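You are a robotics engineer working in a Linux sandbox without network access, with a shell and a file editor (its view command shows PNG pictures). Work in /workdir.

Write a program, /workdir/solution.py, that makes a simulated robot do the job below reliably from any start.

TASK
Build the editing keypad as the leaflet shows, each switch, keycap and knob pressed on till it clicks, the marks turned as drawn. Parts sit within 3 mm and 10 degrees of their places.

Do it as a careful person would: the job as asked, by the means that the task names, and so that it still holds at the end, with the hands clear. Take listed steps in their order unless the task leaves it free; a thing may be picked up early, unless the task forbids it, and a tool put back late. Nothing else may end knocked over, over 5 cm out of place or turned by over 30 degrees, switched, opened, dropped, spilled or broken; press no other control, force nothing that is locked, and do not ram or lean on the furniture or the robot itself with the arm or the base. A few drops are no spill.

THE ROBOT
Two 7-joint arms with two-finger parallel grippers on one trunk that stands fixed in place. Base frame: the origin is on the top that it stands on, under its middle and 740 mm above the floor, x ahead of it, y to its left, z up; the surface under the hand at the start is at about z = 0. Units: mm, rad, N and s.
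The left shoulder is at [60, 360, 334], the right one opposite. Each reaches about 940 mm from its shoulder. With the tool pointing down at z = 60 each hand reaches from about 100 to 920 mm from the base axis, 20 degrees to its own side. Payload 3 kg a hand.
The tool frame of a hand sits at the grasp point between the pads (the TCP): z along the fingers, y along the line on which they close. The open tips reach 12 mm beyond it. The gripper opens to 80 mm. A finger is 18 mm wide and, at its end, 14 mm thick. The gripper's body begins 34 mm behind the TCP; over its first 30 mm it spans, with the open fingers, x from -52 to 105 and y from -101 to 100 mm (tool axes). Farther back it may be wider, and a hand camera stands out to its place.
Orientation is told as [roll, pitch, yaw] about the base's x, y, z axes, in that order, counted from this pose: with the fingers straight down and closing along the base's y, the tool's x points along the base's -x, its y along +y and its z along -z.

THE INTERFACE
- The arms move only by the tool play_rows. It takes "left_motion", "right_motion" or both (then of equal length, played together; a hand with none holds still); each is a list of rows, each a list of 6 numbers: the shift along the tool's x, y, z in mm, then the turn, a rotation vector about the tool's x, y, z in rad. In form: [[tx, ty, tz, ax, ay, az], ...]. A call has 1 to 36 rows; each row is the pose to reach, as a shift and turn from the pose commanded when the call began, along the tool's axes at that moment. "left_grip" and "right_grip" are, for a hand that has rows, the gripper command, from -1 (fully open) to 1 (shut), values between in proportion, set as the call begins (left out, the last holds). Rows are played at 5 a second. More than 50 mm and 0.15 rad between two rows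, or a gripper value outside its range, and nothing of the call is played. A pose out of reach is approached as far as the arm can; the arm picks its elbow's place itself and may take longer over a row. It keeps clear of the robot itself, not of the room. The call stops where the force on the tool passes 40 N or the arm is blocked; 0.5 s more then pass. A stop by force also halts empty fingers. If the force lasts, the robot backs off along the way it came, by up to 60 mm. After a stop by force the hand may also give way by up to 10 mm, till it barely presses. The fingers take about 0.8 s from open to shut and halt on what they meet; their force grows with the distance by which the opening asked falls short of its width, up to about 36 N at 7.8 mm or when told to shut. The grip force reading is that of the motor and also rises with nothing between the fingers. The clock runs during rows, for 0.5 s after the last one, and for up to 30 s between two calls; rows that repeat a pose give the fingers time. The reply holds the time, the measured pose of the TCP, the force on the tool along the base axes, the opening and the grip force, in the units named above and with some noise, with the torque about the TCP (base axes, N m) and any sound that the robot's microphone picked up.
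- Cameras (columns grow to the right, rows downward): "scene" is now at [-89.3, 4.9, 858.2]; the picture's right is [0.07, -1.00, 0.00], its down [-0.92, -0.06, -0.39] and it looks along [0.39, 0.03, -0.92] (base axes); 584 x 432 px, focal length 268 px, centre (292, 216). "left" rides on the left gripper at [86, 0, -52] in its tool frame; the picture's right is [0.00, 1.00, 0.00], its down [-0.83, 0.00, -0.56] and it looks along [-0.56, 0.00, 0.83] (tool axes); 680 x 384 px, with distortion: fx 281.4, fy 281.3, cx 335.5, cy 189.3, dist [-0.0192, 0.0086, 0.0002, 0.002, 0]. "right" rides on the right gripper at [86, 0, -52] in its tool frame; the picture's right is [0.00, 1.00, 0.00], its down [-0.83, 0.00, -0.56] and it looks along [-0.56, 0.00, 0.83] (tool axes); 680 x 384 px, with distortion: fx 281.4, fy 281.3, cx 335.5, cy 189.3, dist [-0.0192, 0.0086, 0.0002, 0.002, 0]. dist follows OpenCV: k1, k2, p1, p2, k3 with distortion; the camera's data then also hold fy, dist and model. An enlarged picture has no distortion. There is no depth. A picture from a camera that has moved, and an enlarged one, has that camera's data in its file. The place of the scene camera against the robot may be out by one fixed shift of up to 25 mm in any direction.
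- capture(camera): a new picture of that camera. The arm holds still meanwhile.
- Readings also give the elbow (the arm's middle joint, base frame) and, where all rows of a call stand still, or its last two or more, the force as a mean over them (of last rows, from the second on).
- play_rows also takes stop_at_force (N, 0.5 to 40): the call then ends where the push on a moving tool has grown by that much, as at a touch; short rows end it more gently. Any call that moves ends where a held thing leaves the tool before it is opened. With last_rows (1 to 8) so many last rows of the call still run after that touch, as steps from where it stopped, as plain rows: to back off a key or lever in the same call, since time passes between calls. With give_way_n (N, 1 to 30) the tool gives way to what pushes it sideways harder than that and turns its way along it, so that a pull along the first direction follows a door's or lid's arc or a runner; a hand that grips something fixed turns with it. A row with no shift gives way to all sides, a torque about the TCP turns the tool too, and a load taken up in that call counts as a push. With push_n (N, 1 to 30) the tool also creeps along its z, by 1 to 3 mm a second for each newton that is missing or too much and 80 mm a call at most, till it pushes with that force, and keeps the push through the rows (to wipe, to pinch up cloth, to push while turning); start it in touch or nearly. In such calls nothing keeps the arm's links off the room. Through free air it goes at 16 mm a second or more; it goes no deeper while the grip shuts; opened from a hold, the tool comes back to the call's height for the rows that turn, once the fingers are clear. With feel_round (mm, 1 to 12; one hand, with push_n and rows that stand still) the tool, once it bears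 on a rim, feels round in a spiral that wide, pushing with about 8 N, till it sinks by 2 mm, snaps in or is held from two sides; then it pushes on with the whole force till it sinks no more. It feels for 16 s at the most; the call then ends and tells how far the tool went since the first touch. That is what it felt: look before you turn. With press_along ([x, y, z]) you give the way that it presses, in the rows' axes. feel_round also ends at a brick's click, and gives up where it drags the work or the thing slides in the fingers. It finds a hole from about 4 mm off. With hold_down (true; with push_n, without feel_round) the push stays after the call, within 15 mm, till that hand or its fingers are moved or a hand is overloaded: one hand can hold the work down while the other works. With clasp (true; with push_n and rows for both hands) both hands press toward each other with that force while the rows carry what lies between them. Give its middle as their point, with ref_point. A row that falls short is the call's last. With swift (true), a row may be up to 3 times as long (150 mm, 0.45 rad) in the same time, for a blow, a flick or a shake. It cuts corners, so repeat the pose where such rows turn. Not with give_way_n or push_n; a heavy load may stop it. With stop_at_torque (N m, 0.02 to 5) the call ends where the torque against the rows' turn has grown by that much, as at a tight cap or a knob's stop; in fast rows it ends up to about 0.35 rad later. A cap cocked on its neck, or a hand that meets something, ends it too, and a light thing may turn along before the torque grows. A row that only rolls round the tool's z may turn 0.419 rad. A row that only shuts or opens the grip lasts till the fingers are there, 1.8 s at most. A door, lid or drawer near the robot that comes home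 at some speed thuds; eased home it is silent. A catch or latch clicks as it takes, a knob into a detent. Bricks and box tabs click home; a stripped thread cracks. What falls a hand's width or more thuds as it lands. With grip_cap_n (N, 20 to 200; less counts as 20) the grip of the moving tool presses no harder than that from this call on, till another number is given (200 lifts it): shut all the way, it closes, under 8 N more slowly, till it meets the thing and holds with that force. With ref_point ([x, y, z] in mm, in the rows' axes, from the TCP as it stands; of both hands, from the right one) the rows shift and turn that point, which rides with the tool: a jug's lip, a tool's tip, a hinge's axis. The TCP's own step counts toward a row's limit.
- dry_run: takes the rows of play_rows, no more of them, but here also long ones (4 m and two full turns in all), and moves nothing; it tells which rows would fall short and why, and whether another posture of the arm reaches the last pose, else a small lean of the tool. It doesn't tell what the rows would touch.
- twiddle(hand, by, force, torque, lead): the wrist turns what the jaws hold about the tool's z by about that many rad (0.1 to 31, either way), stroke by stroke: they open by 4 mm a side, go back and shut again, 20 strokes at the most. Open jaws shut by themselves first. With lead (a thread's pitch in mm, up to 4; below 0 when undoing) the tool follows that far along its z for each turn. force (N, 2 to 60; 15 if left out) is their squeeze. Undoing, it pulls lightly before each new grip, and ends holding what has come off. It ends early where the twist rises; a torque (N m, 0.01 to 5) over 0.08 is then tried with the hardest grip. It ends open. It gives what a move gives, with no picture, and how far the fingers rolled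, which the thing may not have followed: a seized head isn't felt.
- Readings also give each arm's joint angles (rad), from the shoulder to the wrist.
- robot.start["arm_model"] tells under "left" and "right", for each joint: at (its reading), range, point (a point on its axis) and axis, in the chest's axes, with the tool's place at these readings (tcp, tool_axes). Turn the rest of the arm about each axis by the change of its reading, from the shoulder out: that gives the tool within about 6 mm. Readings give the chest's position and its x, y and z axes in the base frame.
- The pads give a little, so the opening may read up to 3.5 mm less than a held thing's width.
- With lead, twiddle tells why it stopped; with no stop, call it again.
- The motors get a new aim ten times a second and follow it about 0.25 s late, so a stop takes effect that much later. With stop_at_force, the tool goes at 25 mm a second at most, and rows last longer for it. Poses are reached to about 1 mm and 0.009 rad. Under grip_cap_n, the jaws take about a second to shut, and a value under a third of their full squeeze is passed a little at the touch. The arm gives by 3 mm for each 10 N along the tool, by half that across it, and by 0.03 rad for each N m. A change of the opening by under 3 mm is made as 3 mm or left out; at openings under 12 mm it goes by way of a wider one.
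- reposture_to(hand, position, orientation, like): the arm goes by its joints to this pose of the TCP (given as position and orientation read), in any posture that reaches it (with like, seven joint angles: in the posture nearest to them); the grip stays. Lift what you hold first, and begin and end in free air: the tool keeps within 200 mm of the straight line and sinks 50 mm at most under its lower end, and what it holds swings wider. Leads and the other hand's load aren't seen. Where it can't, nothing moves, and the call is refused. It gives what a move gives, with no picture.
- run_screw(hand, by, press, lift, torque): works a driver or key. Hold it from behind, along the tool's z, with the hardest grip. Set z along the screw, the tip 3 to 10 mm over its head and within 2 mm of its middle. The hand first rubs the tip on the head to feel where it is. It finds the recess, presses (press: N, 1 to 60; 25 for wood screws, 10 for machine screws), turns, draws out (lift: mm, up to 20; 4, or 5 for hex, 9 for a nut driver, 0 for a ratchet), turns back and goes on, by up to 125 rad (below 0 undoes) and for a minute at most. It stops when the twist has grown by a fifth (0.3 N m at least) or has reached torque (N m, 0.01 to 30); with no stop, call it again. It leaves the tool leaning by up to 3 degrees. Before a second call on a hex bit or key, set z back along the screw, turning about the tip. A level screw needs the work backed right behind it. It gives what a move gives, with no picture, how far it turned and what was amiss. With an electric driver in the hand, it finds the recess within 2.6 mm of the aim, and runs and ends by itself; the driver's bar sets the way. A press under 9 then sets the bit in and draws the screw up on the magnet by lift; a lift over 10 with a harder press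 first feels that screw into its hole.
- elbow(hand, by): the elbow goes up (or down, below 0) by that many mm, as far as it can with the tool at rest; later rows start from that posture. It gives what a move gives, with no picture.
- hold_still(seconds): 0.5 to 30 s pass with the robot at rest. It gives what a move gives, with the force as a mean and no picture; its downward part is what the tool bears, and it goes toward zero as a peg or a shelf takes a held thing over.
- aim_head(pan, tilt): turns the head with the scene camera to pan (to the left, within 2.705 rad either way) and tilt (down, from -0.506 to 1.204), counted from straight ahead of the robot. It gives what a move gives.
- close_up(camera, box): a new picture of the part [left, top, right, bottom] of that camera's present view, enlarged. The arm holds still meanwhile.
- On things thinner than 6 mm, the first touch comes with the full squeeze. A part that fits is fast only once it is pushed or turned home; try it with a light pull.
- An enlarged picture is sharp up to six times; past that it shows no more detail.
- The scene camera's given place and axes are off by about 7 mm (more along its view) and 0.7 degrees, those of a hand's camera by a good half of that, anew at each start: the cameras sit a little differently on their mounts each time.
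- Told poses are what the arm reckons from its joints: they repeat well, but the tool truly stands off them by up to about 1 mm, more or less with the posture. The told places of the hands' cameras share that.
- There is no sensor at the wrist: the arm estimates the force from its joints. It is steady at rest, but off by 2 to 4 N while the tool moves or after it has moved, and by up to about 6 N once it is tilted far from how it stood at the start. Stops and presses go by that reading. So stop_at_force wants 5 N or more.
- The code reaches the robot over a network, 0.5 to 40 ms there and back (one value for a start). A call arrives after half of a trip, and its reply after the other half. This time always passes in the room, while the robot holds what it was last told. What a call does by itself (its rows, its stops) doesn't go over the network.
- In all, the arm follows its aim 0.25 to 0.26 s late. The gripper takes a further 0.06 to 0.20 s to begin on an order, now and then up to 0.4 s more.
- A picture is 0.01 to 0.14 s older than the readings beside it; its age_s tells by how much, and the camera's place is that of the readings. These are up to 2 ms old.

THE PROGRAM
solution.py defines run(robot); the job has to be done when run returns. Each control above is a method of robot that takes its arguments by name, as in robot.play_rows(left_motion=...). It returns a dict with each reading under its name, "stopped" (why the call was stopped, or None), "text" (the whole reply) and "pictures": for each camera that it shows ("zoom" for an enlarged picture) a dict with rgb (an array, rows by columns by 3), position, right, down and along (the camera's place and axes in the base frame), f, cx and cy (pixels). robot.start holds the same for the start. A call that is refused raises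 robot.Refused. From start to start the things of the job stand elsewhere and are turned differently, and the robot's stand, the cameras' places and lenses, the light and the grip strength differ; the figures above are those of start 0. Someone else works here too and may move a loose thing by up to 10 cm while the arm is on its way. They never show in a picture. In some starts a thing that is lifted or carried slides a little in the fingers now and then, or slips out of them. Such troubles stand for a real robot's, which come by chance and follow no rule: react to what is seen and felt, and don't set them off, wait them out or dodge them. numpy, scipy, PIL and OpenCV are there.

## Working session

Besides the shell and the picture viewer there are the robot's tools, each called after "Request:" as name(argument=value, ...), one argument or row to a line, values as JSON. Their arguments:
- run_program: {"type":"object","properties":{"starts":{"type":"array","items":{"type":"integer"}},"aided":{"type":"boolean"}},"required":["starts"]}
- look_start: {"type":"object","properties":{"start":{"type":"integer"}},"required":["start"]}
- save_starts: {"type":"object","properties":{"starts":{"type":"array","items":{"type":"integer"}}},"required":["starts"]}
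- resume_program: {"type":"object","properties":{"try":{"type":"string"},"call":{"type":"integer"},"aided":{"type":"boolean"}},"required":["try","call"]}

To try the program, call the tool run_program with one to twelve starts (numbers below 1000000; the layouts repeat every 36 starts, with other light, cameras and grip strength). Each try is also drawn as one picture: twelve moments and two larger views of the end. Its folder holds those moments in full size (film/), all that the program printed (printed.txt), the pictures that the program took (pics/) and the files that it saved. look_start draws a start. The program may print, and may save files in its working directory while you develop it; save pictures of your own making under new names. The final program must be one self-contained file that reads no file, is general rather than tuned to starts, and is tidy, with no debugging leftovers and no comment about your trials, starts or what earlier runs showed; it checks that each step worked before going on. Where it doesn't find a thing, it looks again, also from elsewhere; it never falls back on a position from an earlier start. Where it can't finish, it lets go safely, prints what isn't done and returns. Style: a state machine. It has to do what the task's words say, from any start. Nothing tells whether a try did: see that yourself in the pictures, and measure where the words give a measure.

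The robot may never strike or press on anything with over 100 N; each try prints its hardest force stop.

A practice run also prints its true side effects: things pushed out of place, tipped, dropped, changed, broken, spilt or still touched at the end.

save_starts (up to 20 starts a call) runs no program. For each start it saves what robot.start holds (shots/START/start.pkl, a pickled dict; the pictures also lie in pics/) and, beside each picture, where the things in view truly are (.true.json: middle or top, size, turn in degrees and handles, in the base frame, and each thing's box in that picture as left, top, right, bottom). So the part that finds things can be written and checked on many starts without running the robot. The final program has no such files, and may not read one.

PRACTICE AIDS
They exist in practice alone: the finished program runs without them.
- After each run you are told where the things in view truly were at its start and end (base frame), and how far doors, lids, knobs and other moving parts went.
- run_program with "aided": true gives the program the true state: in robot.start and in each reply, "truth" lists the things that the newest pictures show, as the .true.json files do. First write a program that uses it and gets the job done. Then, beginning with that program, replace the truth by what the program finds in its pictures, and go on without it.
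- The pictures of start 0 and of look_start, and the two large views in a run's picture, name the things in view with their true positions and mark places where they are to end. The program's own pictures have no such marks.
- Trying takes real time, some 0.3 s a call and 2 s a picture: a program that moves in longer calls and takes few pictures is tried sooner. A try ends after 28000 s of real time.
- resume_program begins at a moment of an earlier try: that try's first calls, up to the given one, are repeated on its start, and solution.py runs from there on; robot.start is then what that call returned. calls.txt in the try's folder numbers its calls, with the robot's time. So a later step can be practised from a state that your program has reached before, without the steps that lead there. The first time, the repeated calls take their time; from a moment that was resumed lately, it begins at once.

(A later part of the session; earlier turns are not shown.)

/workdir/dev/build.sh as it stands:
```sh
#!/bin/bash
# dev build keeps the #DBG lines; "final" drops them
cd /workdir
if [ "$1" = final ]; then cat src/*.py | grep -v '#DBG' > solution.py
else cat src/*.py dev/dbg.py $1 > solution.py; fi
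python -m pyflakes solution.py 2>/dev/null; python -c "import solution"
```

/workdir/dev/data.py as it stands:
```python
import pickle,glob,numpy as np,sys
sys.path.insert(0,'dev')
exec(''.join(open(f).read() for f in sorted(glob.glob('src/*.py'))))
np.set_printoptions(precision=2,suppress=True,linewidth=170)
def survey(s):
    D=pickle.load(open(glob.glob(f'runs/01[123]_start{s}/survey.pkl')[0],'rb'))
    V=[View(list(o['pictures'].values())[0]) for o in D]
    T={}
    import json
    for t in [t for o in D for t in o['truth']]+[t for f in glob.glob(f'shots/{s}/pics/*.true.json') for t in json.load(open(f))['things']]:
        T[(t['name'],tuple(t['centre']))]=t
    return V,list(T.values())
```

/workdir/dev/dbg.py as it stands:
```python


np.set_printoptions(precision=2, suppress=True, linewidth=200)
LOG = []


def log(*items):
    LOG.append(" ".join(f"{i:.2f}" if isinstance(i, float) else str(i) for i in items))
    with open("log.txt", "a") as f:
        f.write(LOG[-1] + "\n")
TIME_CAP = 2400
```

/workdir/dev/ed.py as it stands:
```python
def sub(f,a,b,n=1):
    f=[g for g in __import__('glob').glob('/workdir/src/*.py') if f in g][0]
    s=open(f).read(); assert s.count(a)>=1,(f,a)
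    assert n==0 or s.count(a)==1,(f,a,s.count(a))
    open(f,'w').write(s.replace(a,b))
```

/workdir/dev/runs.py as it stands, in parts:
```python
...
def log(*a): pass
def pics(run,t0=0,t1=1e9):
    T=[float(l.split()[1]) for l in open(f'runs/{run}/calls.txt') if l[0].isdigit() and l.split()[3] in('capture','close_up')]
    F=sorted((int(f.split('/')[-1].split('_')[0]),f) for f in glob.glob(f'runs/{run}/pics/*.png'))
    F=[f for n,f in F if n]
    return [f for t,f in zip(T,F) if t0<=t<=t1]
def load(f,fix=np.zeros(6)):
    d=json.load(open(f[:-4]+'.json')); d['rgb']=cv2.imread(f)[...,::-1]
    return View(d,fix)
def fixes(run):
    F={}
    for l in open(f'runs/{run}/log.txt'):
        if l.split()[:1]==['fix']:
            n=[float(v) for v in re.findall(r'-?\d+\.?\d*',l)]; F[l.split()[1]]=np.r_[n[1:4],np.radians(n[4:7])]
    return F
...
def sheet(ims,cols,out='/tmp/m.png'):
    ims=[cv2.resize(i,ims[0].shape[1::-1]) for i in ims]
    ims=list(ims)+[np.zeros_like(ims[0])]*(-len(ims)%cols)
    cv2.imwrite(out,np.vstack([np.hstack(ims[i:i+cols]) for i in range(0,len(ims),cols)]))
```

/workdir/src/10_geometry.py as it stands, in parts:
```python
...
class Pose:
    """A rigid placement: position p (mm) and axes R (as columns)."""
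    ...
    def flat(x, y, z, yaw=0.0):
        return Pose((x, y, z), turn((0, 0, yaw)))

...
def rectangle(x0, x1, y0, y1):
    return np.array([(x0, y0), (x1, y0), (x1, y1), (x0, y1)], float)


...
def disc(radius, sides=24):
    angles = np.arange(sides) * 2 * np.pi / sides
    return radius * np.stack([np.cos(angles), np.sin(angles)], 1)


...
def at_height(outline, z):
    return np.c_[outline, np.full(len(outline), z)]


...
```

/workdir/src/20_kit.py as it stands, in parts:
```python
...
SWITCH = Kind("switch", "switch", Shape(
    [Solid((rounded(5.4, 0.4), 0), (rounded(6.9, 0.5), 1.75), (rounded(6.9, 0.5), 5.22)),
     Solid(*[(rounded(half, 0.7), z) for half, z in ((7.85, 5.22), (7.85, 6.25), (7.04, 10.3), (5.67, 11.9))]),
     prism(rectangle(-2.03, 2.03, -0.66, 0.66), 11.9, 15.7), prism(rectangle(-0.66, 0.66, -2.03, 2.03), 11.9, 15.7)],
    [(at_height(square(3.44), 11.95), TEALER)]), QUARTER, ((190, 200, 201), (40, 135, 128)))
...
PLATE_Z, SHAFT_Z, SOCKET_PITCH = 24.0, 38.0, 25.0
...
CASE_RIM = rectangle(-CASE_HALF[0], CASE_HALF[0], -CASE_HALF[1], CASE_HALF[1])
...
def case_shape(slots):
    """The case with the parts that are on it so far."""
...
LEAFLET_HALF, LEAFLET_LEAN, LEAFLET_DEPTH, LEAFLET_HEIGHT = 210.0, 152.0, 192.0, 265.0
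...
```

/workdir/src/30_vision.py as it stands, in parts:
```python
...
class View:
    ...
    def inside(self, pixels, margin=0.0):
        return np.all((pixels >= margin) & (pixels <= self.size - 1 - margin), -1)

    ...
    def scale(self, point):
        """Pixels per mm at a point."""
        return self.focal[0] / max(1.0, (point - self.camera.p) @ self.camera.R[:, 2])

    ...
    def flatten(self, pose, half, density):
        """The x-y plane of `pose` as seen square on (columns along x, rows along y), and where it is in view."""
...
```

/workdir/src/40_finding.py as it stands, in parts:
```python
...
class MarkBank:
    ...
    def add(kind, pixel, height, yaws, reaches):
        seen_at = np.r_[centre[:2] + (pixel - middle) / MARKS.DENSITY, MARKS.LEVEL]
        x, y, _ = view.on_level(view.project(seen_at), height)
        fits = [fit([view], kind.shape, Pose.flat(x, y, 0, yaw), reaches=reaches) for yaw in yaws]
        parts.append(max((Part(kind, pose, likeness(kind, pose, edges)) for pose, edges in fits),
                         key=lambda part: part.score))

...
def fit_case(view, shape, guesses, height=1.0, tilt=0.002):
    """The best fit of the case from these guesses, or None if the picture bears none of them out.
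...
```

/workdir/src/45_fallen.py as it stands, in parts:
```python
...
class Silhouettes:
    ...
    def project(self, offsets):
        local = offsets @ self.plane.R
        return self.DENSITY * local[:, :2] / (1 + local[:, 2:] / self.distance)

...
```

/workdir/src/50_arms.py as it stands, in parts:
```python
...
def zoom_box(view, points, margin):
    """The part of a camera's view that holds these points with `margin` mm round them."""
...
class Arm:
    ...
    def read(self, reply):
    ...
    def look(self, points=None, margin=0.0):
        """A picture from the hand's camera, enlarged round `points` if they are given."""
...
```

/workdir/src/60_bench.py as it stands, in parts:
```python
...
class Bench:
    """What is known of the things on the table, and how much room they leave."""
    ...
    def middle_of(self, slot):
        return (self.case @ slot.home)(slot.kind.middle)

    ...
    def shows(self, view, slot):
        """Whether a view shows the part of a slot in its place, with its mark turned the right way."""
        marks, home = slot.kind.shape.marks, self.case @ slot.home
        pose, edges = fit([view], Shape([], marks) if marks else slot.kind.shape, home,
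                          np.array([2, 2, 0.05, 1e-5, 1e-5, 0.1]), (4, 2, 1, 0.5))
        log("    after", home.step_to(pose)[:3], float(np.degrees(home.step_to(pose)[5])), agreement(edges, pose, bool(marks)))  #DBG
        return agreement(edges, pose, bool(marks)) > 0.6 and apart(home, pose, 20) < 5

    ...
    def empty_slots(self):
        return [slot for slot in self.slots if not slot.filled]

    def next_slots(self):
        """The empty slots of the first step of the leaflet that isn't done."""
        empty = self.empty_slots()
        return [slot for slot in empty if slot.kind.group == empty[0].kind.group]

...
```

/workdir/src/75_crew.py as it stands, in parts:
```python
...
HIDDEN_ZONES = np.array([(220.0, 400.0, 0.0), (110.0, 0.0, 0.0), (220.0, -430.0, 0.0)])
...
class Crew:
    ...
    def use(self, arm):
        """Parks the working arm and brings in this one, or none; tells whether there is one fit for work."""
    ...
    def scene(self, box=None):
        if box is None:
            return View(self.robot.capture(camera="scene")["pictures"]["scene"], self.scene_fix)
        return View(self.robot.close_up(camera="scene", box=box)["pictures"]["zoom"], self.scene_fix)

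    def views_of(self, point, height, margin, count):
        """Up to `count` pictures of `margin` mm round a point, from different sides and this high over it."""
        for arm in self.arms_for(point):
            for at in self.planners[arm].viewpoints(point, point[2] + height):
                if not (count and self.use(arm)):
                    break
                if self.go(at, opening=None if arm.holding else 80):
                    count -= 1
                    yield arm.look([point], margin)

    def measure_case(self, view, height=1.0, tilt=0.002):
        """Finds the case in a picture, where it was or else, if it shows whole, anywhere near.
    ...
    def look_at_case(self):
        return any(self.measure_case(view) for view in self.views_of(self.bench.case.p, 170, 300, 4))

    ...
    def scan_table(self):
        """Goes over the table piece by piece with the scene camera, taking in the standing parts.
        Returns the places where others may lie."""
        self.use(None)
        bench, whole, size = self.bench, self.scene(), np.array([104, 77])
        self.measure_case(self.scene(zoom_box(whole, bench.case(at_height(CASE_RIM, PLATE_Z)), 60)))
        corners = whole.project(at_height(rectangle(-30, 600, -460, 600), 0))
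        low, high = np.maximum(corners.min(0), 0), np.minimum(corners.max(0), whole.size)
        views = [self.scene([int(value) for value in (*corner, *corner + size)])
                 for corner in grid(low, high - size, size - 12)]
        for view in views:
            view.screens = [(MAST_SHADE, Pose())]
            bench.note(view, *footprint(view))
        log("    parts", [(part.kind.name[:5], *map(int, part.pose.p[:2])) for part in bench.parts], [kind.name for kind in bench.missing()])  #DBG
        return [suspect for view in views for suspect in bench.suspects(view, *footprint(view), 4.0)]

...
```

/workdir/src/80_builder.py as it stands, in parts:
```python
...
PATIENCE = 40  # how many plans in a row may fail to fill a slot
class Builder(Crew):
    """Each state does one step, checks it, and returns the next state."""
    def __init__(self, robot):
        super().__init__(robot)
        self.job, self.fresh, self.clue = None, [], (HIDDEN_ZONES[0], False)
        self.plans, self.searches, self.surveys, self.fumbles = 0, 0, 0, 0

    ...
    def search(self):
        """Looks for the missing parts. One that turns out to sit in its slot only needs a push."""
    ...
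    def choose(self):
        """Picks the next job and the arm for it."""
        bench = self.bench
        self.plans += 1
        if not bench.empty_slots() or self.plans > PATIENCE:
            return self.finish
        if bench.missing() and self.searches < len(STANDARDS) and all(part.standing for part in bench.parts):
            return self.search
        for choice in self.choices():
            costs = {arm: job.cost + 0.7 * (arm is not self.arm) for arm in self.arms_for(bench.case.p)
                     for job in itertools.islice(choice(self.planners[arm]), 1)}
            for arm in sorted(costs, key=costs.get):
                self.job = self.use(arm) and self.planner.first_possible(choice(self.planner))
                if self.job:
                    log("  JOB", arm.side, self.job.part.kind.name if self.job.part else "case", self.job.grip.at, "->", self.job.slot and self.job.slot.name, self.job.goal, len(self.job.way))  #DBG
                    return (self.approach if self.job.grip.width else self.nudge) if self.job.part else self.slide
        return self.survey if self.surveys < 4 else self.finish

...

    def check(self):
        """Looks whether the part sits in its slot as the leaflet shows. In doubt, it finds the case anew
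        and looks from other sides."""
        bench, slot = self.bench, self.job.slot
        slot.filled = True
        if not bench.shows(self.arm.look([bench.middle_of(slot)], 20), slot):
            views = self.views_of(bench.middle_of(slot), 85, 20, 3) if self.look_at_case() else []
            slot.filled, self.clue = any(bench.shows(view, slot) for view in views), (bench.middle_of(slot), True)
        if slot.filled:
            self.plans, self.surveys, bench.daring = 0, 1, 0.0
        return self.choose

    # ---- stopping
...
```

```bash
cd /workdir && cat > /tmp/t_leaf.py <<'E'
exec(open('/workdir/dev/runs.py').read())
# best hand-camera / zoom view of the leaflet's last panel and of the finished keypad in one run
import sys
run=sys.argv[1]
txt=open(f'runs/{run}/log.txt').read()
m=re.findall(r'leaflet \(array\(\[\s*([-\d.]+)\s*,\s*([-\d.]+)\s*,.*?\]\), ([-\d.]+)\)',txt)[-1]
leaf=Pose.flat(float(m[0]),float(m[1]),0,np.radians(float(m[2])))
slope=np.array([LEAFLET_LEAN,0,LEAFLET_HEIGHT])/np.hypot(LEAFLET_LEAN,LEAFLET_HEIGHT)
R=np.c_[(0,-1,0),-slope,np.cross((0,-1,0),-slope)]
panel=leaf@Pose(slope*70+(0,-135,0),R)
best=[]
for f in glob.glob(f'runs/{run}/pics/*.png'):
    v=load(f)
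    c=panel(at_height(rectangle(-60,60,-45,45),0))
    if ((c-v.camera.p)@v.camera.R[:,2]>20).all() and v.inside(v.project(c)).all(): best.append((v.scale(panel.p),f))
best.sort(reverse=True); print(best[:4])
ims=[cv2.resize(load(f).flatten(panel,(75,60),4)[0][...,::-1].astype(np.uint8),(600,480)) for _,f in best[:1]]
last=sorted(glob.glob(f'runs/{run}/pics/*_[lr]*.png'),key=lambda f:int(f.split('/')[-1].split('_')[0]))[-1]
c=re.findall(r'case \[\s*([-\d.]+)\s+([-\d.]+)\s+[-\d.]+\s*\] ([-\d.]+)',txt)[-1]
case=Pose.flat(float(c[0]),float(c[1]),42,np.radians(float(c[2])))
v=load(last,fixes(run)[last.split('_')[-1][:-4]])
ims.append(v.flatten(case@Pose((0,0,0),np.diag([1.,-1,-1])),(100,80),3)[0][...,::-1].astype(np.uint8))
sheet(ims,2)
E
python /tmp/t_leaf.py 046_start410
```

```text
[(np.float64(1.655784151516038), 'runs/046_start410/pics/083_zoom.png'), (np.float64(0.9866631163107688), 'runs/046_start410/pics/024_left.png'), (np.float64(0.8399177785875599), 'runs/046_start410/pics/000_left.png'), (np.float64(0.2951602781488392), 'runs/046_start410/pics/008_scene.png')]
```

View /tmp/m.png

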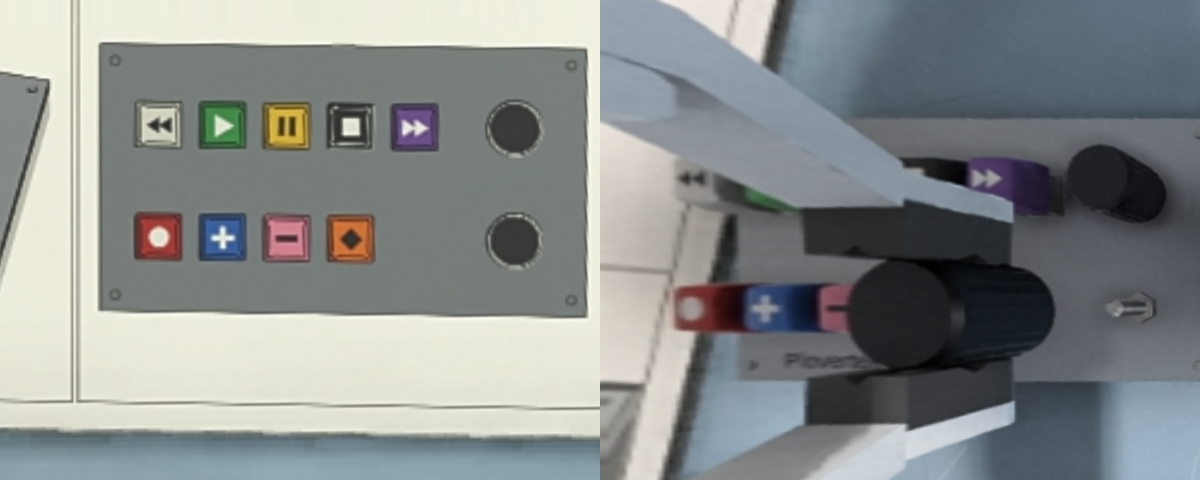

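```bash
cd /workdir && cp -r src /tmp/src_bak_046 && python - <<'E'
import sys
sys.path.insert(0,'dev')
from ed import sub
sub('75_', '''    def views_of(self, point, height, margin, count):
''', '''    def case_from_afar(self):
        """Parks the arms and finds the case in an enlarged picture of the scene camera. Returns that picture."""
        self.use(None)
        view = self.scene(zoom_box(self.scene(), self.bench.case(at_height(CASE_RIM, PLATE_Z)), 60))
        self.measure_case(view)
        return view

    def views_of(self, point, height, margin, count):
''')
sub('75_', '''        self.use(None)
        bench, whole, size = self.bench, self.scene(), np.array([104, 77])
        self.measure_case(self.scene(zoom_box(whole, bench.case(at_height(CASE_RIM, PLATE_Z)), 60)))
''', '''        self.case_from_afar()
        bench, whole, size = self.bench, self.scene(), np.array([104, 77])
''')
sub('80_', '''        self.job, self.fresh, self.clue = None, [], (HIDDEN_ZONES[0], False)
''', '''        self.job, self.fresh, self.clue, self.inspected = None, [], (HIDDEN_ZONES[0], False), False
''')
sub('80_', '''        if not bench.empty_slots() or self.plans > PATIENCE:
            return self.finish
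''', '''        if not bench.empty_slots():
            return self.finish if self.inspected else self.inspect
        if self.plans > PATIENCE:
            return self.finish
''')
sub('80_', '''    def check(self):
        """Looks whether the part sits in its slot as the leaflet shows. In doubt, it finds the case anew
        and looks from other sides."""
        bench, slot = self.bench, self.job.slot
        slot.filled = True
        if not bench.shows(self.arm.look([bench.middle_of(slot)], 20), slot):
            views = self.views_of(bench.middle_of(slot), 85, 20, 3) if self.look_at_case() else []
            slot.filled, self.clue = any(bench.shows(view, slot) for view in views), (bench.middle_of(slot), True)
        if slot.filled:
            self.plans, self.surveys, bench.daring = 0, 1, 0.0
        return self.choose
''', '''    # ---- checking

    def verify(self, view, slots):
        """Looks whether the parts of these slots sit as the leaflet shows. Where the view leaves doubt, it finds
        the case anew and looks from other sides. A slot that still doesn't show its part counts as empty."""
        bench = self.bench
        doubtful = [slot for slot in slots if not bench.shows(view, slot)]
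        log("    doubtful", [slot.name for slot in doubtful])  #DBG
        found = doubtful and self.look_at_case()
        for slot in doubtful:
            views = self.views_of(bench.middle_of(slot), 85, 20, 3) if found else []
            if not any(bench.shows(other, slot) for other in views):
                slot.filled, self.clue = False, (bench.middle_of(slot), True)

    def check(self):
        """Looks at the part that has just been fitted."""
        bench, slot = self.bench, self.job.slot
        slot.filled = True
        self.verify(self.arm.look([bench.middle_of(slot)], 20), [slot])
        if slot.filled:
            self.plans, self.surveys, bench.daring = 0, 1, 0.0
        return self.choose

    def inspect(self):
        """Looks the finished keypad over."""
        self.inspected = True
        self.verify(self.case_from_afar(), [slot for slot in self.bench.slots if slot.kind is not SWITCH])
        return self.choose
''')
E
dev/build.sh; cat > /tmp/t_insp.py <<'E'
exec(open('/workdir/dev/runs.py').read())
import os
# every scene close-up of the case that was taken with keycaps on it
out=[]
for d in sorted(glob.glob('runs/04[0-6]_start*')):
    run=d.split('/')[1]
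    if not os.path.exists(d+'/log.txt'): continue
    L=open(d+'/log.txt').read().split('\n')
    sc=[l for l in L if l.split()[:1]==['scene']]
    if not sc: continue
    n=[float(v) for v in re.findall(r'-?\d+\.?\d*',sc[-1])]
    fix=np.r_[n[1:4],np.radians(n[4:7])]
    filled=set(); cur=None; t=0; case=None; events=[]
    for i,l in enumerate(L):
        w=l.split()
        if not w: continue
        if not l.startswith(' ') and len(w)==2:
            try: t=float(w[1])
            except ValueError: pass
        if w[0]=='JOB':
            m=re.search(r'-> (.*?) \[',l); cur=m.group(1)
        if w[0]=='after' and cur and float(w[-1])>0.6: filled.add(cur)
        if w[0]=='case':
            c=[float(v) for v in re.findall(r'-?\d+\.?\d*',l)]; case=Pose.flat(c[0],c[1],c[2],np.radians(c[3]))
        if w[0]=='parts' and any('keycap' in f for f in filled): events.append((t,set(filled),case))
    for t,fl,case in events[-1:]:
        F=pics(run,t,t+200)
        k=[i for i,f in enumerate(F) if f.endswith('scene.png')]
        if not k: continue
        v=load(F[k[0]+1],fix)
        b=Bench([np.array([60,360.]),np.array([60,-360.])]); b.case=case
        for s in b.slots: s.filled=s.name in fl
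        p=fit_case(v,case_shape(b.slots),[case])
        if not p: print(run,'no case'); continue
        b.case=Pose.flat(*p.p,p.yaw)
        r=[(s.name[:5],s.filled,b.shows(v,s)) for s in b.slots[9:]]
        print(run,round(v.scale(p.p),2),'filled',sum(f for _,f,_ in r),'missed',[n for n,f,s in r if f and not s],'false',[n for n,f,s in r if s and not f])
E
python /tmp/t_insp.py 2>&1 | tail -60
```

```text
041_start260 1.3 filled 9 missed [] false []
042_start324 1.41 filled 7 missed [] false []
045_start58 1.31 filled 10 missed [] false []
```

```bash
cd /workdir && cat dev/dbg.py; cat > dev/x_skip.py <<'E'


class Skipper(Builder):
    skipped = False

    def choose(self):
        bench = self.bench
        group = "knob" if int(abs(self.robot.start["left_position"][0]) * 10) % 3 == 0 else "keycap"
        if not self.skipped and bench.empty_slots() and len(bench.next_slots()) == 1 and bench.next_slots()[0].kind.group == group:
            slot = bench.next_slots()[0]
            slot.filled = self.skipped = True
            log("  SKIPPED", slot.name)
        return Builder.choose(self)


def run(robot):
    Skipper(robot).run()
E
dev/build.sh dev/x_skip.py
```

```text
np.set_printoptions(precision=2, suppress=True, linewidth=200)
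LOG = []


def log(*items):
    LOG.append(" ".join(f"{i:.2f}" if isinstance(i, float) else str(i) for i in items))
    with open("log.txt", "a") as f:
        f.write(LOG[-1] + "\n")
TIME_CAP = 2400
```

Request:
run_program(
  starts=[412,413,414,415,416,417,418,419],
)

```text
start 412: the program ran to its end; ended at 1559 s after 1645 calls; force stops 2, the hardest at 40 N; side effects: none; picture: runs/047_start412/film.png
truly, at the start (base frame, mm): keypad case middle [239.0, 6.0, 19.0], turned 6.0 degrees; white keycap middle [398.0, 37.0, 5.0], turned -35.0 degrees; purple keycap middle [406.0, -18.0, 5.0], turned -121.0 degrees; key switch middle [416.0, 248.0, 8.0], turned 153.0 degrees; red keycap middle [345.0, -174.0, 5.0], turned -71.0 degrees; pink keycap middle [415.0, -113.0, 5.0], turned -101.0 degrees; knurled knob middle [366.0, 343.0, 9.0], turned 108.0 degrees; knurled knob middle [235.0, -99.0, 9.0], turned 131.0 degrees; leaflet middle [587.0, 49.0, 133.0], turned -89.0 degrees
truly, at the end (base frame, mm): keypad case middle [238.0, 6.0, 19.0], turned 5.0 degrees; key switch middle [218.0, -19.0, 27.0], turned 5.0 degrees; yellow keycap middle [215.0, 25.0, 36.0], turned 5.0 degrees; black keycap middle [240.0, 27.0, 36.0], turned -85.0 degrees; purple keycap middle [265.0, 29.0, 36.0], turned 5.0 degrees; key switch middle [265.0, 29.0, 27.0], turned 4.0 degrees; key switch middle [243.0, -17.0, 27.0], turned 5.0 degrees; pink keycap middle [218.0, -19.0, 36.0], turned -175.0 degrees; orange keycap middle [243.0, -17.0, 36.0], turned 4.0 degrees; knurled knob middle [307.0, -12.0, 35.0], turned 176.0 degrees; knurled knob middle [304.0, 32.0, 35.0], turned 139.0 degrees
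The keypad is built.

start 413: the program ran to its end; ended at 866 s after 868 calls; force stops 0; side effects: none; picture: runs/047_start413/film.png
truly, at the start (base frame, mm): keypad case middle [225.0, 112.0, 19.0], turned -86.0 degrees; key switch middle [437.0, 131.0, 8.0], turned -104.0 degrees; black keycap middle [464.0, -65.0, 5.0], turned -9.0 degrees; key switch middle [516.0, 401.0, 8.0], turned 93.0 degrees; red keycap middle [430.0, 40.0, 5.0], turned 64.0 degrees; key switch middle [420.0, 407.0, 8.0], turned -83.0 degrees; knurled knob middle [185.0, 330.0, 9.0], turned -135.0 degrees; knurled knob middle [346.0, -147.0, 9.0], turned -96.0 degrees; leaflet middle [595.0, 90.0, 133.0], turned -89.0 degrees
truly, at the end (base frame, mm): keypad case middle [220.0, 104.0, 19.0], turned -85.0 degrees; white keycap middle [235.0, 178.0, 36.0], turned -85.0 degrees; key switch middle [237.0, 153.0, 27.0], turned -175.0 degrees; key switch middle [239.0, 128.0, 27.0], turned 5.0 degrees; key switch middle [235.0, 178.0, 27.0], turned 95.0 degrees; purple keycap middle [243.0, 78.0, 36.0], turned -85.0 degrees; key switch middle [243.0, 78.0, 27.0], turned -85.0 degrees; knurled knob middle [203.0, 36.0, 35.0], turned 143.0 degrees; knurled knob middle [247.0, 39.0, 35.0], turned -90.0 degrees
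The keypad is built.

start 414: the program ran to its end; ended at 1437 s after 1304 calls; force stops 2, the hardest at 40 N; side effects: none; picture: runs/047_start414/film.png
truly, at the start (base frame, mm): keypad case middle [152.0, 163.0, 19.0], turned 9.0 degrees; key switch middle [456.0, 356.0, 8.0], turned 81.0 degrees; green keycap middle [436.0, 240.0, 5.0], turned 18.0 degrees; black keycap middle [399.0, 112.0, 5.0], turned -173.0 degrees; key switch middle [393.0, 401.0, 8.0], turned -78.0 degrees; key switch middle [498.0, 432.0, 8.0], turned 32.0 degrees; blue keycap middle [360.0, 225.0, 5.0], turned -146.0 degrees; key switch middle [359.0, 112.0, 8.0], turned 112.0 degrees; knurled knob middle [249.0, -64.0, 9.0], turned 35.0 degrees; leaflet middle [586.0, 98.0, 133.0], turned -92.0 degrees
truly, at the end (base frame, mm): keypad case middle [199.0, 150.0, 19.0], turned 25.0 degrees; key switch middle [193.0, 171.0, 27.0], turned -65.0 degrees; white keycap middle [125.0, 138.0, 36.0], turned 26.0 degrees; key switch middle [170.0, 160.0, 27.0], turned 25.0 degrees; yellow keycap middle [170.0, 160.0, 36.0], turned 26.0 degrees; key switch middle [148.0, 149.0, 27.0], turned 115.0 degrees; black keycap middle [193.0, 171.0, 36.0], turned -155.0 degrees; purple keycap middle [215.0, 181.0, 36.0], turned 25.0 degrees; key switch middle [212.0, 131.0, 27.0], turned -155.0 degrees; blue keycap middle [166.0, 109.0, 36.0], turned -155.0 degrees; key switch middle [215.0, 181.0, 27.0], turned 115.0 degrees; pink keycap middle [189.0, 120.0, 36.0], turned -155.0 degrees; key switch middle [125.0, 138.0, 27.0], turned 115.0 degrees; orange keycap middle [212.0, 131.0, 36.0], turned -155.0 degrees; knurled knob middle [269.0, 158.0, 35.0], turned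 40.0 degrees; knurled knob middle [250.0, 198.0, 35.0], turned 31.0 degrees
The keypad is built.

start 415: the program ran to its end; ended at 1239 s after 1191 calls; force stops 0; side effects: none; picture: runs/047_start415/film.png
truly, at the start (base frame, mm): keypad case middle [284.0, 177.0, 19.0], turned -82.0 degrees; red keycap middle [189.0, 80.0, 5.0], turned 51.0 degrees; knurled knob middle [225.0, 330.0, 9.0], turned 117.0 degrees; knurled knob middle [357.0, 12.0, 9.0], turned 127.0 degrees; leaflet middle [600.0, 222.0, 133.0], turned -91.0 degrees
truly, at the end (base frame, mm): keypad case middle [246.0, 114.0, 19.0], turned -76.0 degrees; yellow keycap middle [261.0, 140.0, 36.0], turned 107.0 degrees; key switch middle [273.0, 92.0, 27.0], turned -166.0 degrees; black keycap middle [267.0, 116.0, 36.0], turned -76.0 degrees; purple keycap middle [273.0, 92.0, 36.0], turned -76.0 degrees; key switch middle [267.0, 116.0, 27.0], turned -76.0 degrees; pink keycap middle [218.0, 130.0, 36.0], turned 104.0 degrees; key switch middle [261.0, 140.0, 27.0], turned -166.0 degrees; orange keycap middle [224.0, 105.0, 36.0], turned 104.0 degrees; knurled knob middle [239.0, 43.0, 35.0], turned 112.0 degrees; knurled knob middle [282.0, 54.0, 35.0], turned 131.0 degrees
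The keypad is built.

start 416: the program ran to its end; ended at 1074 s after 1017 calls; force stops 0; side effects: none; picture: runs/047_start416/film.png
truly, at the start (base frame, mm): keypad case middle [298.0, 164.0, 19.0], turned -98.0 degrees; key switch middle [471.0, 203.0, 8.0], turned -138.0 degrees; white keycap middle [133.0, -5.0, 5.0], turned -93.0 degrees; yellow keycap middle [101.0, -73.0, 5.0], turned 32.0 degrees; key switch middle [425.0, 175.0, 8.0], turned 138.0 degrees; red keycap middle [317.0, -204.0, 5.0], turned -34.0 degrees; knurled knob middle [172.0, 117.0, 9.0], turned 150.0 degrees; knurled knob middle [500.0, -83.0, 9.0], turned -55.0 degrees; leaflet middle [601.0, 181.0, 133.0], turned -89.0 degrees
truly, at the end (base frame, mm): keypad case middle [292.0, 154.0, 19.0], turned -97.0 degrees; key switch middle [278.0, 229.0, 27.0], turned -97.0 degrees; white keycap middle [321.0, 223.0, 36.0], turned -97.0 degrees; green keycap middle [318.0, 198.0, 36.0], turned -97.0 degrees; key switch middle [309.0, 124.0, 27.0], turned -7.0 degrees; key switch middle [269.0, 154.0, 27.0], turned -7.0 degrees; black keycap middle [312.0, 149.0, 36.0], turned -97.0 degrees; key switch middle [318.0, 198.0, 27.0], turned 83.0 degrees; purple keycap middle [309.0, 124.0, 36.0], turned -96.0 degrees; key switch middle [321.0, 223.0, 27.0], turned -7.0 degrees; red keycap middle [278.0, 229.0, 36.0], turned -8.0 degrees; blue keycap middle [275.0, 204.0, 36.0], turned -97.0 degrees; key switch middle [315.0, 174.0, 27.0], turned 173.0 degrees; knurled knob middle [304.0, 85.0, 35.0], turned 143.0 degrees; knurled knob middle [261.0, 91.0, 35.0], turned 21.0 degrees
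The keypad is built.

start 417: the program ran to its end; ended at 1003 s after 932 calls; force stops 2, the hardest at 40 N; side effects: none; picture: runs/047_start417/film.png
truly, at the start (base frame, mm): keypad case middle [167.0, 152.0, 19.0], turned -15.0 degrees; key switch middle [455.0, 237.0, 8.0], turned -140.0 degrees; white keycap middle [409.0, -238.0, 5.0], turned -11.0 degrees; green keycap middle [405.0, -91.0, 5.0], turned 22.0 degrees; key switch middle [399.0, 9.0, 8.0], turned 115.0 degrees; yellow keycap middle [281.0, -189.0, 5.0], turned 76.0 degrees; key switch middle [455.0, 127.0, 8.0], turned -14.0 degrees; black keycap middle [179.0, -283.0, 5.0], turned -11.0 degrees; key switch middle [387.0, 57.0, 8.0], turned 35.0 degrees; purple keycap middle [351.0, -162.0, 5.0], turned 151.0 degrees; red keycap middle [497.0, -163.0, 5.0], turned 61.0 degrees; key switch middle [391.0, 111.0, 8.0], turned 11.0 degrees; blue keycap middle [234.0, 30.0, 5.0], turned -76.0 degrees; pink keycap middle [225.0, -42.0, 5.0], turned 161.0 degrees; orange keycap middle [445.0, -59.0, 5.0], turned 87.0 degrees; knurled knob middle [303.0, -28.0, 9.0], turned -66.0 degrees
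truly, at the end (base frame, mm): keypad case middle [211.0, 119.0, 19.0], turned -23.0 degrees; white keycap middle [153.0, 166.0, 36.0], turned -23.0 degrees; green keycap middle [176.0, 157.0, 36.0], turned -23.0 degrees; yellow keycap middle [199.0, 147.0, 36.0], turned -23.0 degrees; black keycap middle [222.0, 137.0, 36.0], turned 67.0 degrees; key switch middle [245.0, 127.0, 27.0], turned 67.0 degrees; purple keycap middle [245.0, 127.0, 36.0], turned -23.0 degrees; key switch middle [159.0, 116.0, 27.0], turned 157.0 degrees; red keycap middle [136.0, 126.0, 36.0], turned 67.0 degrees; key switch middle [205.0, 97.0, 27.0], turned -23.0 degrees; blue keycap middle [159.0, 116.0, 36.0], turned -113.0 degrees; key switch middle [199.0, 147.0, 27.0], turned 157.0 degrees; pink keycap middle [182.0, 106.0, 36.0], turned 157.0 degrees; orange keycap middle [205.0, 97.0, 36.0], turned 67.0 degrees; knurled knob middle [281.0, 112.0, 35.0], turned -59.0 degrees; knurled knob middle [263.0, 72.0, 35.0], turned -91.0 degrees
The keypad is built.

start 418: the program ran to its end; ended at 1095 s after 1158 calls; force stops 0; side effects: none; picture: runs/047_start418/film.png
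truly, at the start (base frame, mm): keypad case middle [185.0, 104.0, 19.0], turned -135.0 degrees; key switch middle [416.0, 141.0, 8.0], turned 111.0 degrees; white keycap middle [132.0, -27.0, 5.0], turned 153.0 degrees; green keycap middle [368.0, -220.0, 5.0], turned -162.0 degrees; yellow keycap middle [339.0, 39.0, 5.0], turned -124.0 degrees; black keycap middle [76.0, -179.0, 5.0], turned -100.0 degrees; key switch middle [406.0, 245.0, 8.0], turned 121.0 degrees; purple keycap middle [146.0, -163.0, 5.0], turned -2.0 degrees; red keycap middle [316.0, -44.0, 5.0], turned 121.0 degrees; blue keycap middle [255.0, -50.0, 5.0], turned -127.0 degrees; pink keycap middle [278.0, -102.0, 5.0], turned -13.0 degrees; key switch middle [402.0, 198.0, 8.0], turned 179.0 degrees; orange keycap middle [264.0, -199.0, 5.0], turned 127.0 degrees; knurled knob middle [215.0, 318.0, 9.0], turned -172.0 degrees; knurled knob middle [376.0, -99.0, 9.0], turned -3.0 degrees; leaflet middle [597.0, 73.0, 133.0], turned -92.0 degrees
truly, at the end (base frame, mm): keypad case middle [198.0, 110.0, 19.0], turned -105.0 degrees; key switch middle [224.0, 126.0, 27.0], turned 75.0 degrees; white keycap middle [236.0, 175.0, 36.0], turned -105.0 degrees; green keycap middle [230.0, 150.0, 36.0], turned -105.0 degrees; yellow keycap middle [224.0, 126.0, 36.0], turned -105.0 degrees; black keycap middle [217.0, 102.0, 36.0], turned 165.0 degrees; key switch middle [217.0, 102.0, 27.0], turned 75.0 degrees; purple keycap middle [211.0, 78.0, 36.0], turned -105.0 degrees; key switch middle [211.0, 78.0, 27.0], turned -15.0 degrees; red keycap middle [194.0, 186.0, 36.0], turned 165.0 degrees; blue keycap middle [187.0, 162.0, 36.0], turned -104.0 degrees; pink keycap middle [181.0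, 137.0, 36.0], turned 75.0 degrees; orange keycap middle [175.0, 113.0, 36.0], turned 75.0 degrees; knurled knob middle [159.0, 51.0, 35.0], turned -111.0 degrees; knurled knob middle [201.0, 40.0, 35.0], turned -3.0 degrees
The keypad is built.

start 419: the program ran to its end; ended at 1607 s after 1536 calls; force stops 2, the hardest at 40 N; side effects: none; picture: runs/047_start419/film.png
truly, at the start (base frame, mm): keypad case middle [249.0, -67.0, 19.0], turned -93.0 degrees; white keycap middle [341.0, -107.0, 5.0], turned 67.0 degrees; key switch middle [110.0, 195.0, 8.0], turned -63.0 degrees; green keycap middle [251.0, 82.0, 5.0], turned 72.0 degrees; yellow keycap middle [196.0, 104.0, 5.0], turned -99.0 degrees; black keycap middle [133.0, -104.0, 5.0], turned 57.0 degrees; key switch middle [420.0, -32.0, 8.0], turned -149.0 degrees; purple keycap middle [446.0, -102.0, 5.0], turned -80.0 degrees; red keycap middle [394.0, -130.0, 5.0], turned 28.0 degrees; key switch middle [460.0, 167.0, 8.0], turned -14.0 degrees; blue keycap middle [352.0, -299.0, 5.0], turned 114.0 degrees; pink keycap middle [159.0, 35.0, 5.0], turned 136.0 degrees; orange keycap middle [321.0, 150.0, 5.0], turned -22.0 degrees; knurled knob middle [166.0, 217.0, 9.0], turned -6.0 degrees; knurled knob middle [188.0, -235.0, 9.0], turned 158.0 degrees; leaflet middle [591.0, -62.0, 133.0], turned -90.0 degrees
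truly, at the end (base frame, mm): keypad case middle [245.0, -69.0, 19.0], turned -93.0 degrees; key switch middle [223.0, -46.0, 27.0], turned -93.0 degrees; white keycap middle [269.0, 2.0, 36.0], turned -93.0 degrees; green keycap middle [268.0, -23.0, 36.0], turned -93.0 degrees; yellow keycap middle [267.0, -48.0, 36.0], turned -93.0 degrees; key switch middle [265.0, -73.0, 27.0], turned -93.0 degrees; black keycap middle [265.0, -73.0, 36.0], turned -3.0 degrees; key switch middle [267.0, -48.0, 27.0], turned -93.0 degrees; purple keycap middle [264.0, -98.0, 36.0], turned -93.0 degrees; red keycap middle [225.0, 4.0, 36.0], turned -3.0 degrees; key switch middle [264.0, -98.0, 27.0], turned -93.0 degrees; blue keycap middle [224.0, -21.0, 36.0], turned 88.0 degrees; pink keycap middle [54.0, -32.0, 5.0], turned 40.0 degrees; orange keycap middle [221.0, -71.0, 36.0], turned -3.0 degrees; knurled knob middle [262.0, -137.0, 35.0], turned -25.0 degrees; knurled knob middle [218.0, -134.0, 35.0], turned 48.0 degrees
Not done: pink keycap
```

```bash
cd /workdir; for d in runs/047_*; do echo "$d: $(grep SKIPPED $d/log.txt) | $(grep -A14 '^inspect' $d/log.txt | grep doubtful | head -1) | $(grep '^inspect' $d/log.txt) $(tail -1 $d/log.txt | cut -c1-60)"; done; python dev/brief.py 'runs/047_start419' | tail -22 | cut -c1-300; grep -n "pink" runs/047_start419/log.txt | cut -c1-250
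```

```text
runs/047_start412:   SKIPPED knob 2 |     doubtful ['knob 2'] | inspect 1500.10       x right [330.   0. 200.   0.   0.] 6 row 10, 11 (row 1
runs/047_start413:   SKIPPED knob 2 |     doubtful ['knob 2'] | inspect 780.90 finish 858.70
runs/047_start414:   SKIPPED orange keycap |     doubtful ['orange keycap'] | inspect 1355.00 finish 1430.90
runs/047_start415:   SKIPPED knob 2 |     doubtful ['knob 2'] | inspect 1129.90 finish 1231.80
runs/047_start416:   SKIPPED white keycap |     doubtful ['white keycap'] | inspect 983.50 finish 1066.60
runs/047_start417:   SKIPPED knob 2 |     doubtful ['knob 2'] | inspect 947.10 finish 994.10
runs/047_start418:   SKIPPED knob 2 |     doubtful ['knob 2'] | inspect 988.80 finish 1086.90
runs/047_start419:   SKIPPED pink keycap |     doubtful ['pink keycap'] | inspect 905.40 finish 1594.90
338 r swit(301,292)>s8 z0.3 w14.4 <DROP> <search> S
354 r swit(276,173)>s8 z-0.2 w14.4 h0.3,0.7/0.8 T0.7 C1.2 C3.2 H-0.1* a1.2/1.0
384 r swit(113,190,-0.3)>Non z0.3 w14.4
413 r swit(340,87)>s9 z1.9 w13.2 h1.1,0.3/0.8 T0.5 C0.6 C3.2 H-0.2* a0.8/1.0
446 r yell(196,103)>yel z-0.2 w17.0 h0.5,0.4/1.0 T2.6 P4.0* a0.4/1.0
466 r red(394,-129)>red z0.0 w17.0 h0.8,0.5/1.0 T2.5 P5.3* a0.1/1.0
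487 r blue(352,-299)>blu z1.5 w17.0 h1.1,0.3/1.0 T2.5 P4.3* a0.8/1.0
512 r oran(320,149)>ora z0.2 w17.0 h0.4,0.5/1.0 T2.7 P4.5* a0.4/1.0
540 r pink(159,35)>pin z0.4 w17.0 <DROP> <search> S S
564 x2 l blac(133,-104)>bla z0.2 w17.0 h0.2,-0.6/1.0 T2.2 P4.3* a1.0/1.0
595 x4 r gree(250,81)>Non z0.0 w17.0
630 r gree(309,99)>gre z0.4 w17.0 h0.6,0.7/1.0 T3.0 P5.2* a1.0/1.0
653 r whit(342,-106)>Non z0.3 w17.0
678 r whit(379,-148)>whi z1.3 w17.0 h-0.3,0.2/1.0 T1.8 P4.2* a0.6/1.0
705 r purp(446,-101)>Non z0.0 w17.0
728 r purp(380,-99)>pur z-0.4 w17.0 h-0.6,-0.0/0.7 <ASIDE>
753 r purp(380,-39)>pur z-0.3 w17.0 h0.6,0.4/1.0 T3.1 P4.2* a0.7/1.0
772 r knob(168,209,-0.3)>Non z0.2 w20.9
792 r knob(300,99)>k1 z-0.1 w20.9 h-0.1,0.7/1.0 T1.7 P12.7* a0.4/0.9
817 r knob(194,-235,-0.5)>Non <lose> <search> S
840 x5 r knob(192,-234,-0.5)>Non z0.4 w20.9
868 l knob(369,-54)>k2 z-0.3 w20.9 h0.1,-0.3/1.0 T1.9 P16.6* a1.0/1.0 <inspect> a0.4/1.0 a0.3/1.0 a0.4/1.0 a0.4/1.0 a0.3/1.0 a0.2/1.0 a0.2/1.0 a2.7/0.4 a0.3/1.0 a0.6/0.9 a0.5/0.9 a3.9/0.6 a1.6/0.4 a5.7/0.2 <survey> <search> S E[pi z15.5 t102 0.19;pi z26.9 t76 0.35] S S E[pi z1.0 t90 0.3;pi z23.8 t11
59:    parts [('black', 133, -103), ('pink ', 159, 34), ('switc', 133, 86), ('knob', 166, 216), ('switc', 110, 195), ('blue ', 352, -298), ('knob', 188, -234), ('green', 251, 82), ('white', 341, -106), ('switc', 347, -64), ('orang', 321, 150), ('yell
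405:  JOB right pink keycap [159.26  34.75  13.3   -3.92   0.  ] -> pink keycap [224.04 -43.94  47.62   1.52   0.  ] 1
557:  SKIPPED pink keycap
650:    doubtful ['pink keycap']
666:    stuck pink keycap [ 53.9  -32.38   5.4 ] 0
669:    parts [] ['pink keycap']
688:      examined [222.63 -45.79  37.  ] [222.63 -45.79  37.  ] [('pink keycap', array([212.01, -68.65,  25.31]), np.float64(15.5), 102, np.float64(0.19)), ('pink keycap', array([218.51, -45.3 ,  39.64]), np.float64(26.9), 76, np.float64(0.35))]
709:      examined [ 238.65 -132.39   34.  ] [ 238.65 -132.39   34.  ] [('pink keycap', array([ 250.15, -120.05,   50.38]), np.float64(41.0), 90, np.float64(0.3)), ('pink keycap', array([ 229.  , -126.05,   34.6 ]), np.float64(23.8), 112, np.float64(
711:    parts [] ['pink keycap']
716:      examined [318.7  250.64   8.  ] [318.7  250.64   8.  ] [('pink keycap', array([315.78, 248.23,   4.5 ]), np.float64(-7.3), 60, np.float64(0.27))]
720:      examined [152.   403.77   8.  ] [152.   403.77   8.  ] [('pink keycap', array([140.71, 373.27,   4.44]), np.float64(-4.1), 141, np.float64(0.21))]
731:      examined [ 154.25 -405.55    8.  ] [ 154.25 -405.55    8.  ] [('pink keycap', array([ 123.44, -383.43,   12.6 ]), np.float64(2.0), 70, np.float64(0.5)), ('pink keycap', array([ 125.99, -372.93,   12.39]), np.float64(1.7), 71, np.float64(0.5
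745:      examined [316.47 136.37   8.  ] [316.47 136.37   8.  ] [('pink keycap', array([323.57, 137.2 ,   7.92]), np.float64(-4.0), 69, np.float64(0.22))]
757:    stuck pink keycap [ 53.8  -32.58   5.4 ] 0
760:    parts [] ['pink keycap']
786:      examined [ 236.47 -128.51   34.  ] [ 236.47 -128.51   34.  ] [('pink keycap', array([ 249.76, -119.81,   49.01]), np.float64(39.7), 90, np.float64(0.3)), ('pink keycap', array([ 230.  , -119.82,   43.06]), np.float64(34.3), 132, np.float64(
788:    parts [] ['pink keycap']
793:      examined [318.7  250.64   8.  ] [318.7  250.64   8.  ] [('pink keycap', array([316.  , 248.91,   4.26]), np.float64(-7.3), 62, np.float64(0.27))]
804:      examined [ 154.25 -405.55    8.  ] [ 154.25 -405.55    8.  ] [('pink keycap', array([ 137.25, -383.41,   16.34]), np.float64(5.9), 109, np.float64(0.26))]
814:      examined [152.   403.77   8.  ] [152.   403.77   8.  ] [('pink keycap', array([141.7 , 373.89,   4.84]), np.float64(-4.1), 143, np.float64(0.19))]
818:      examined [ 88. 448.   8.] [ 88. 448.   8.] [('pink keycap', array([ 61.78, 448.02,   4.08]), np.float64(-7.4), 89, np.float64(0.5)), ('pink keycap', array([ 63.1 , 445.06,   7.02]), np.float64(-4.9), 72, np.float64(0.46))]
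823:    stuck pink keycap [ 53.07 -31.99   5.4 ] 0
826:    parts [] ['pink keycap']
852:      examined [ 238.48 -132.74   34.  ] [ 238.48 -132.74   34.  ] [('pink keycap', array([ 250.09, -120.31,   49.79]), np.float64(40.5), 89, np.float64(0.3)), ('pink keycap', array([ 228.76, -128.11,   33.17]), np.float64(21.7), 101, np.float64(
866:      examined [ 277.82 -132.74   34.  ] [ 277.82 -132.74   34.  ] [('pink keycap', array([ 282.67, -138.45,   32.61]), np.float64(21.6), 118, np.float64(0.32)), ('pink keycap', array([ 268.36, -127.37,   36.04]), np.float64(24.7), 68, np.float64
868:    parts [] ['pink keycap']
873:      examined [318.7  250.64   8.  ] [318.7  250.64   8.  ] [('pink keycap', array([316.16, 248.81,   4.62]), np.float64(-7.0), 64, np.float64(0.26))]
884:      examined [ 154.25 -405.55    8.  ] [ 154.25 -405.55    8.  ] [('pink keycap', array([ 122.72, -384.25,   11.36]), np.float64(0.9), 70, np.float64(0.49)), ('pink keycap', array([ 125.46, -374.1 ,   11.49]), np.float64(1.1), 71, np.float64(0.
897:      examined [152.   403.77   8.  ] [152.   403.77   8.  ] [('pink keycap', array([141.07, 371.4 ,   4.21]), np.float64(-4.8), 145, np.float64(0.19))]
901:      examined [ 88. 448.   8.] [ 88. 448.   8.] [('pink keycap', array([ 59.67, 446.14,  14.69]), np.float64(1.5), 70, np.float64(0.48)), ('pink keycap', array([ 55.75, 445.5 ,   8.01]), np.float64(-3.9), 93, np.float64(0.46))]
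906:    stuck pink keycap [ 53.5  -31.86   5.4 ] 0
```

```bash
cd /workdir && cat > /tmp/t_mast.py <<'E'
exec(open('/workdir/dev/runs.py').read())
run='047_start419'
fx=fixes(run)
best=[]
for f in glob.glob(f'runs/{run}/pics/*_[lr]*.png')+glob.glob(f'runs/{run}/pics/*zoom.png'):
    d=json.load(open(f[:-4]+'.json'))
    if d['position'][2]>600: continue
    v=load(f)
    c=np.array([[0,0,0],[54,-32,0],[0,0,60.]])
    if ((c-v.camera.p)@v.camera.R[:,2]>20).all() and v.inside(v.project(c),5).all(): best.append((round(v.scale(c[0]),2),f,v.camera.p.round()))
best.sort(key=lambda b:-b[0])
for b in best[:14]: print(b)
ims=[]
seen=[]
for s,f,p in best:
    if any(np.linalg.norm(p-q)<30 for q in seen): continue
    seen.append(p)
    v=load(f); im=v.image[...,::-1].astype(np.uint8).copy()
    cv2.polylines(im,[v.project(at_height(disc(52,48),0)).astype(np.int32)],True,(0,255,0),1)
    cv2.putText(im,f.split('/')[-1],(5,15),0,0.5,(0,0,255),1)
    ims.append(im)
sheet(ims[:6],2)
E
python /tmp/t_mast.py
```

```text
(np.float64(1.56), 'runs/047_start419/pics/637_zoom.png', array([138., -41., 198.]))
(np.float64(0.88), 'runs/047_start419/pics/028_left.png', array([309., -21., 203.]))
(np.float64(0.81), 'runs/047_start419/pics/066_right.png', array([ 318., -117.,  202.]))
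```

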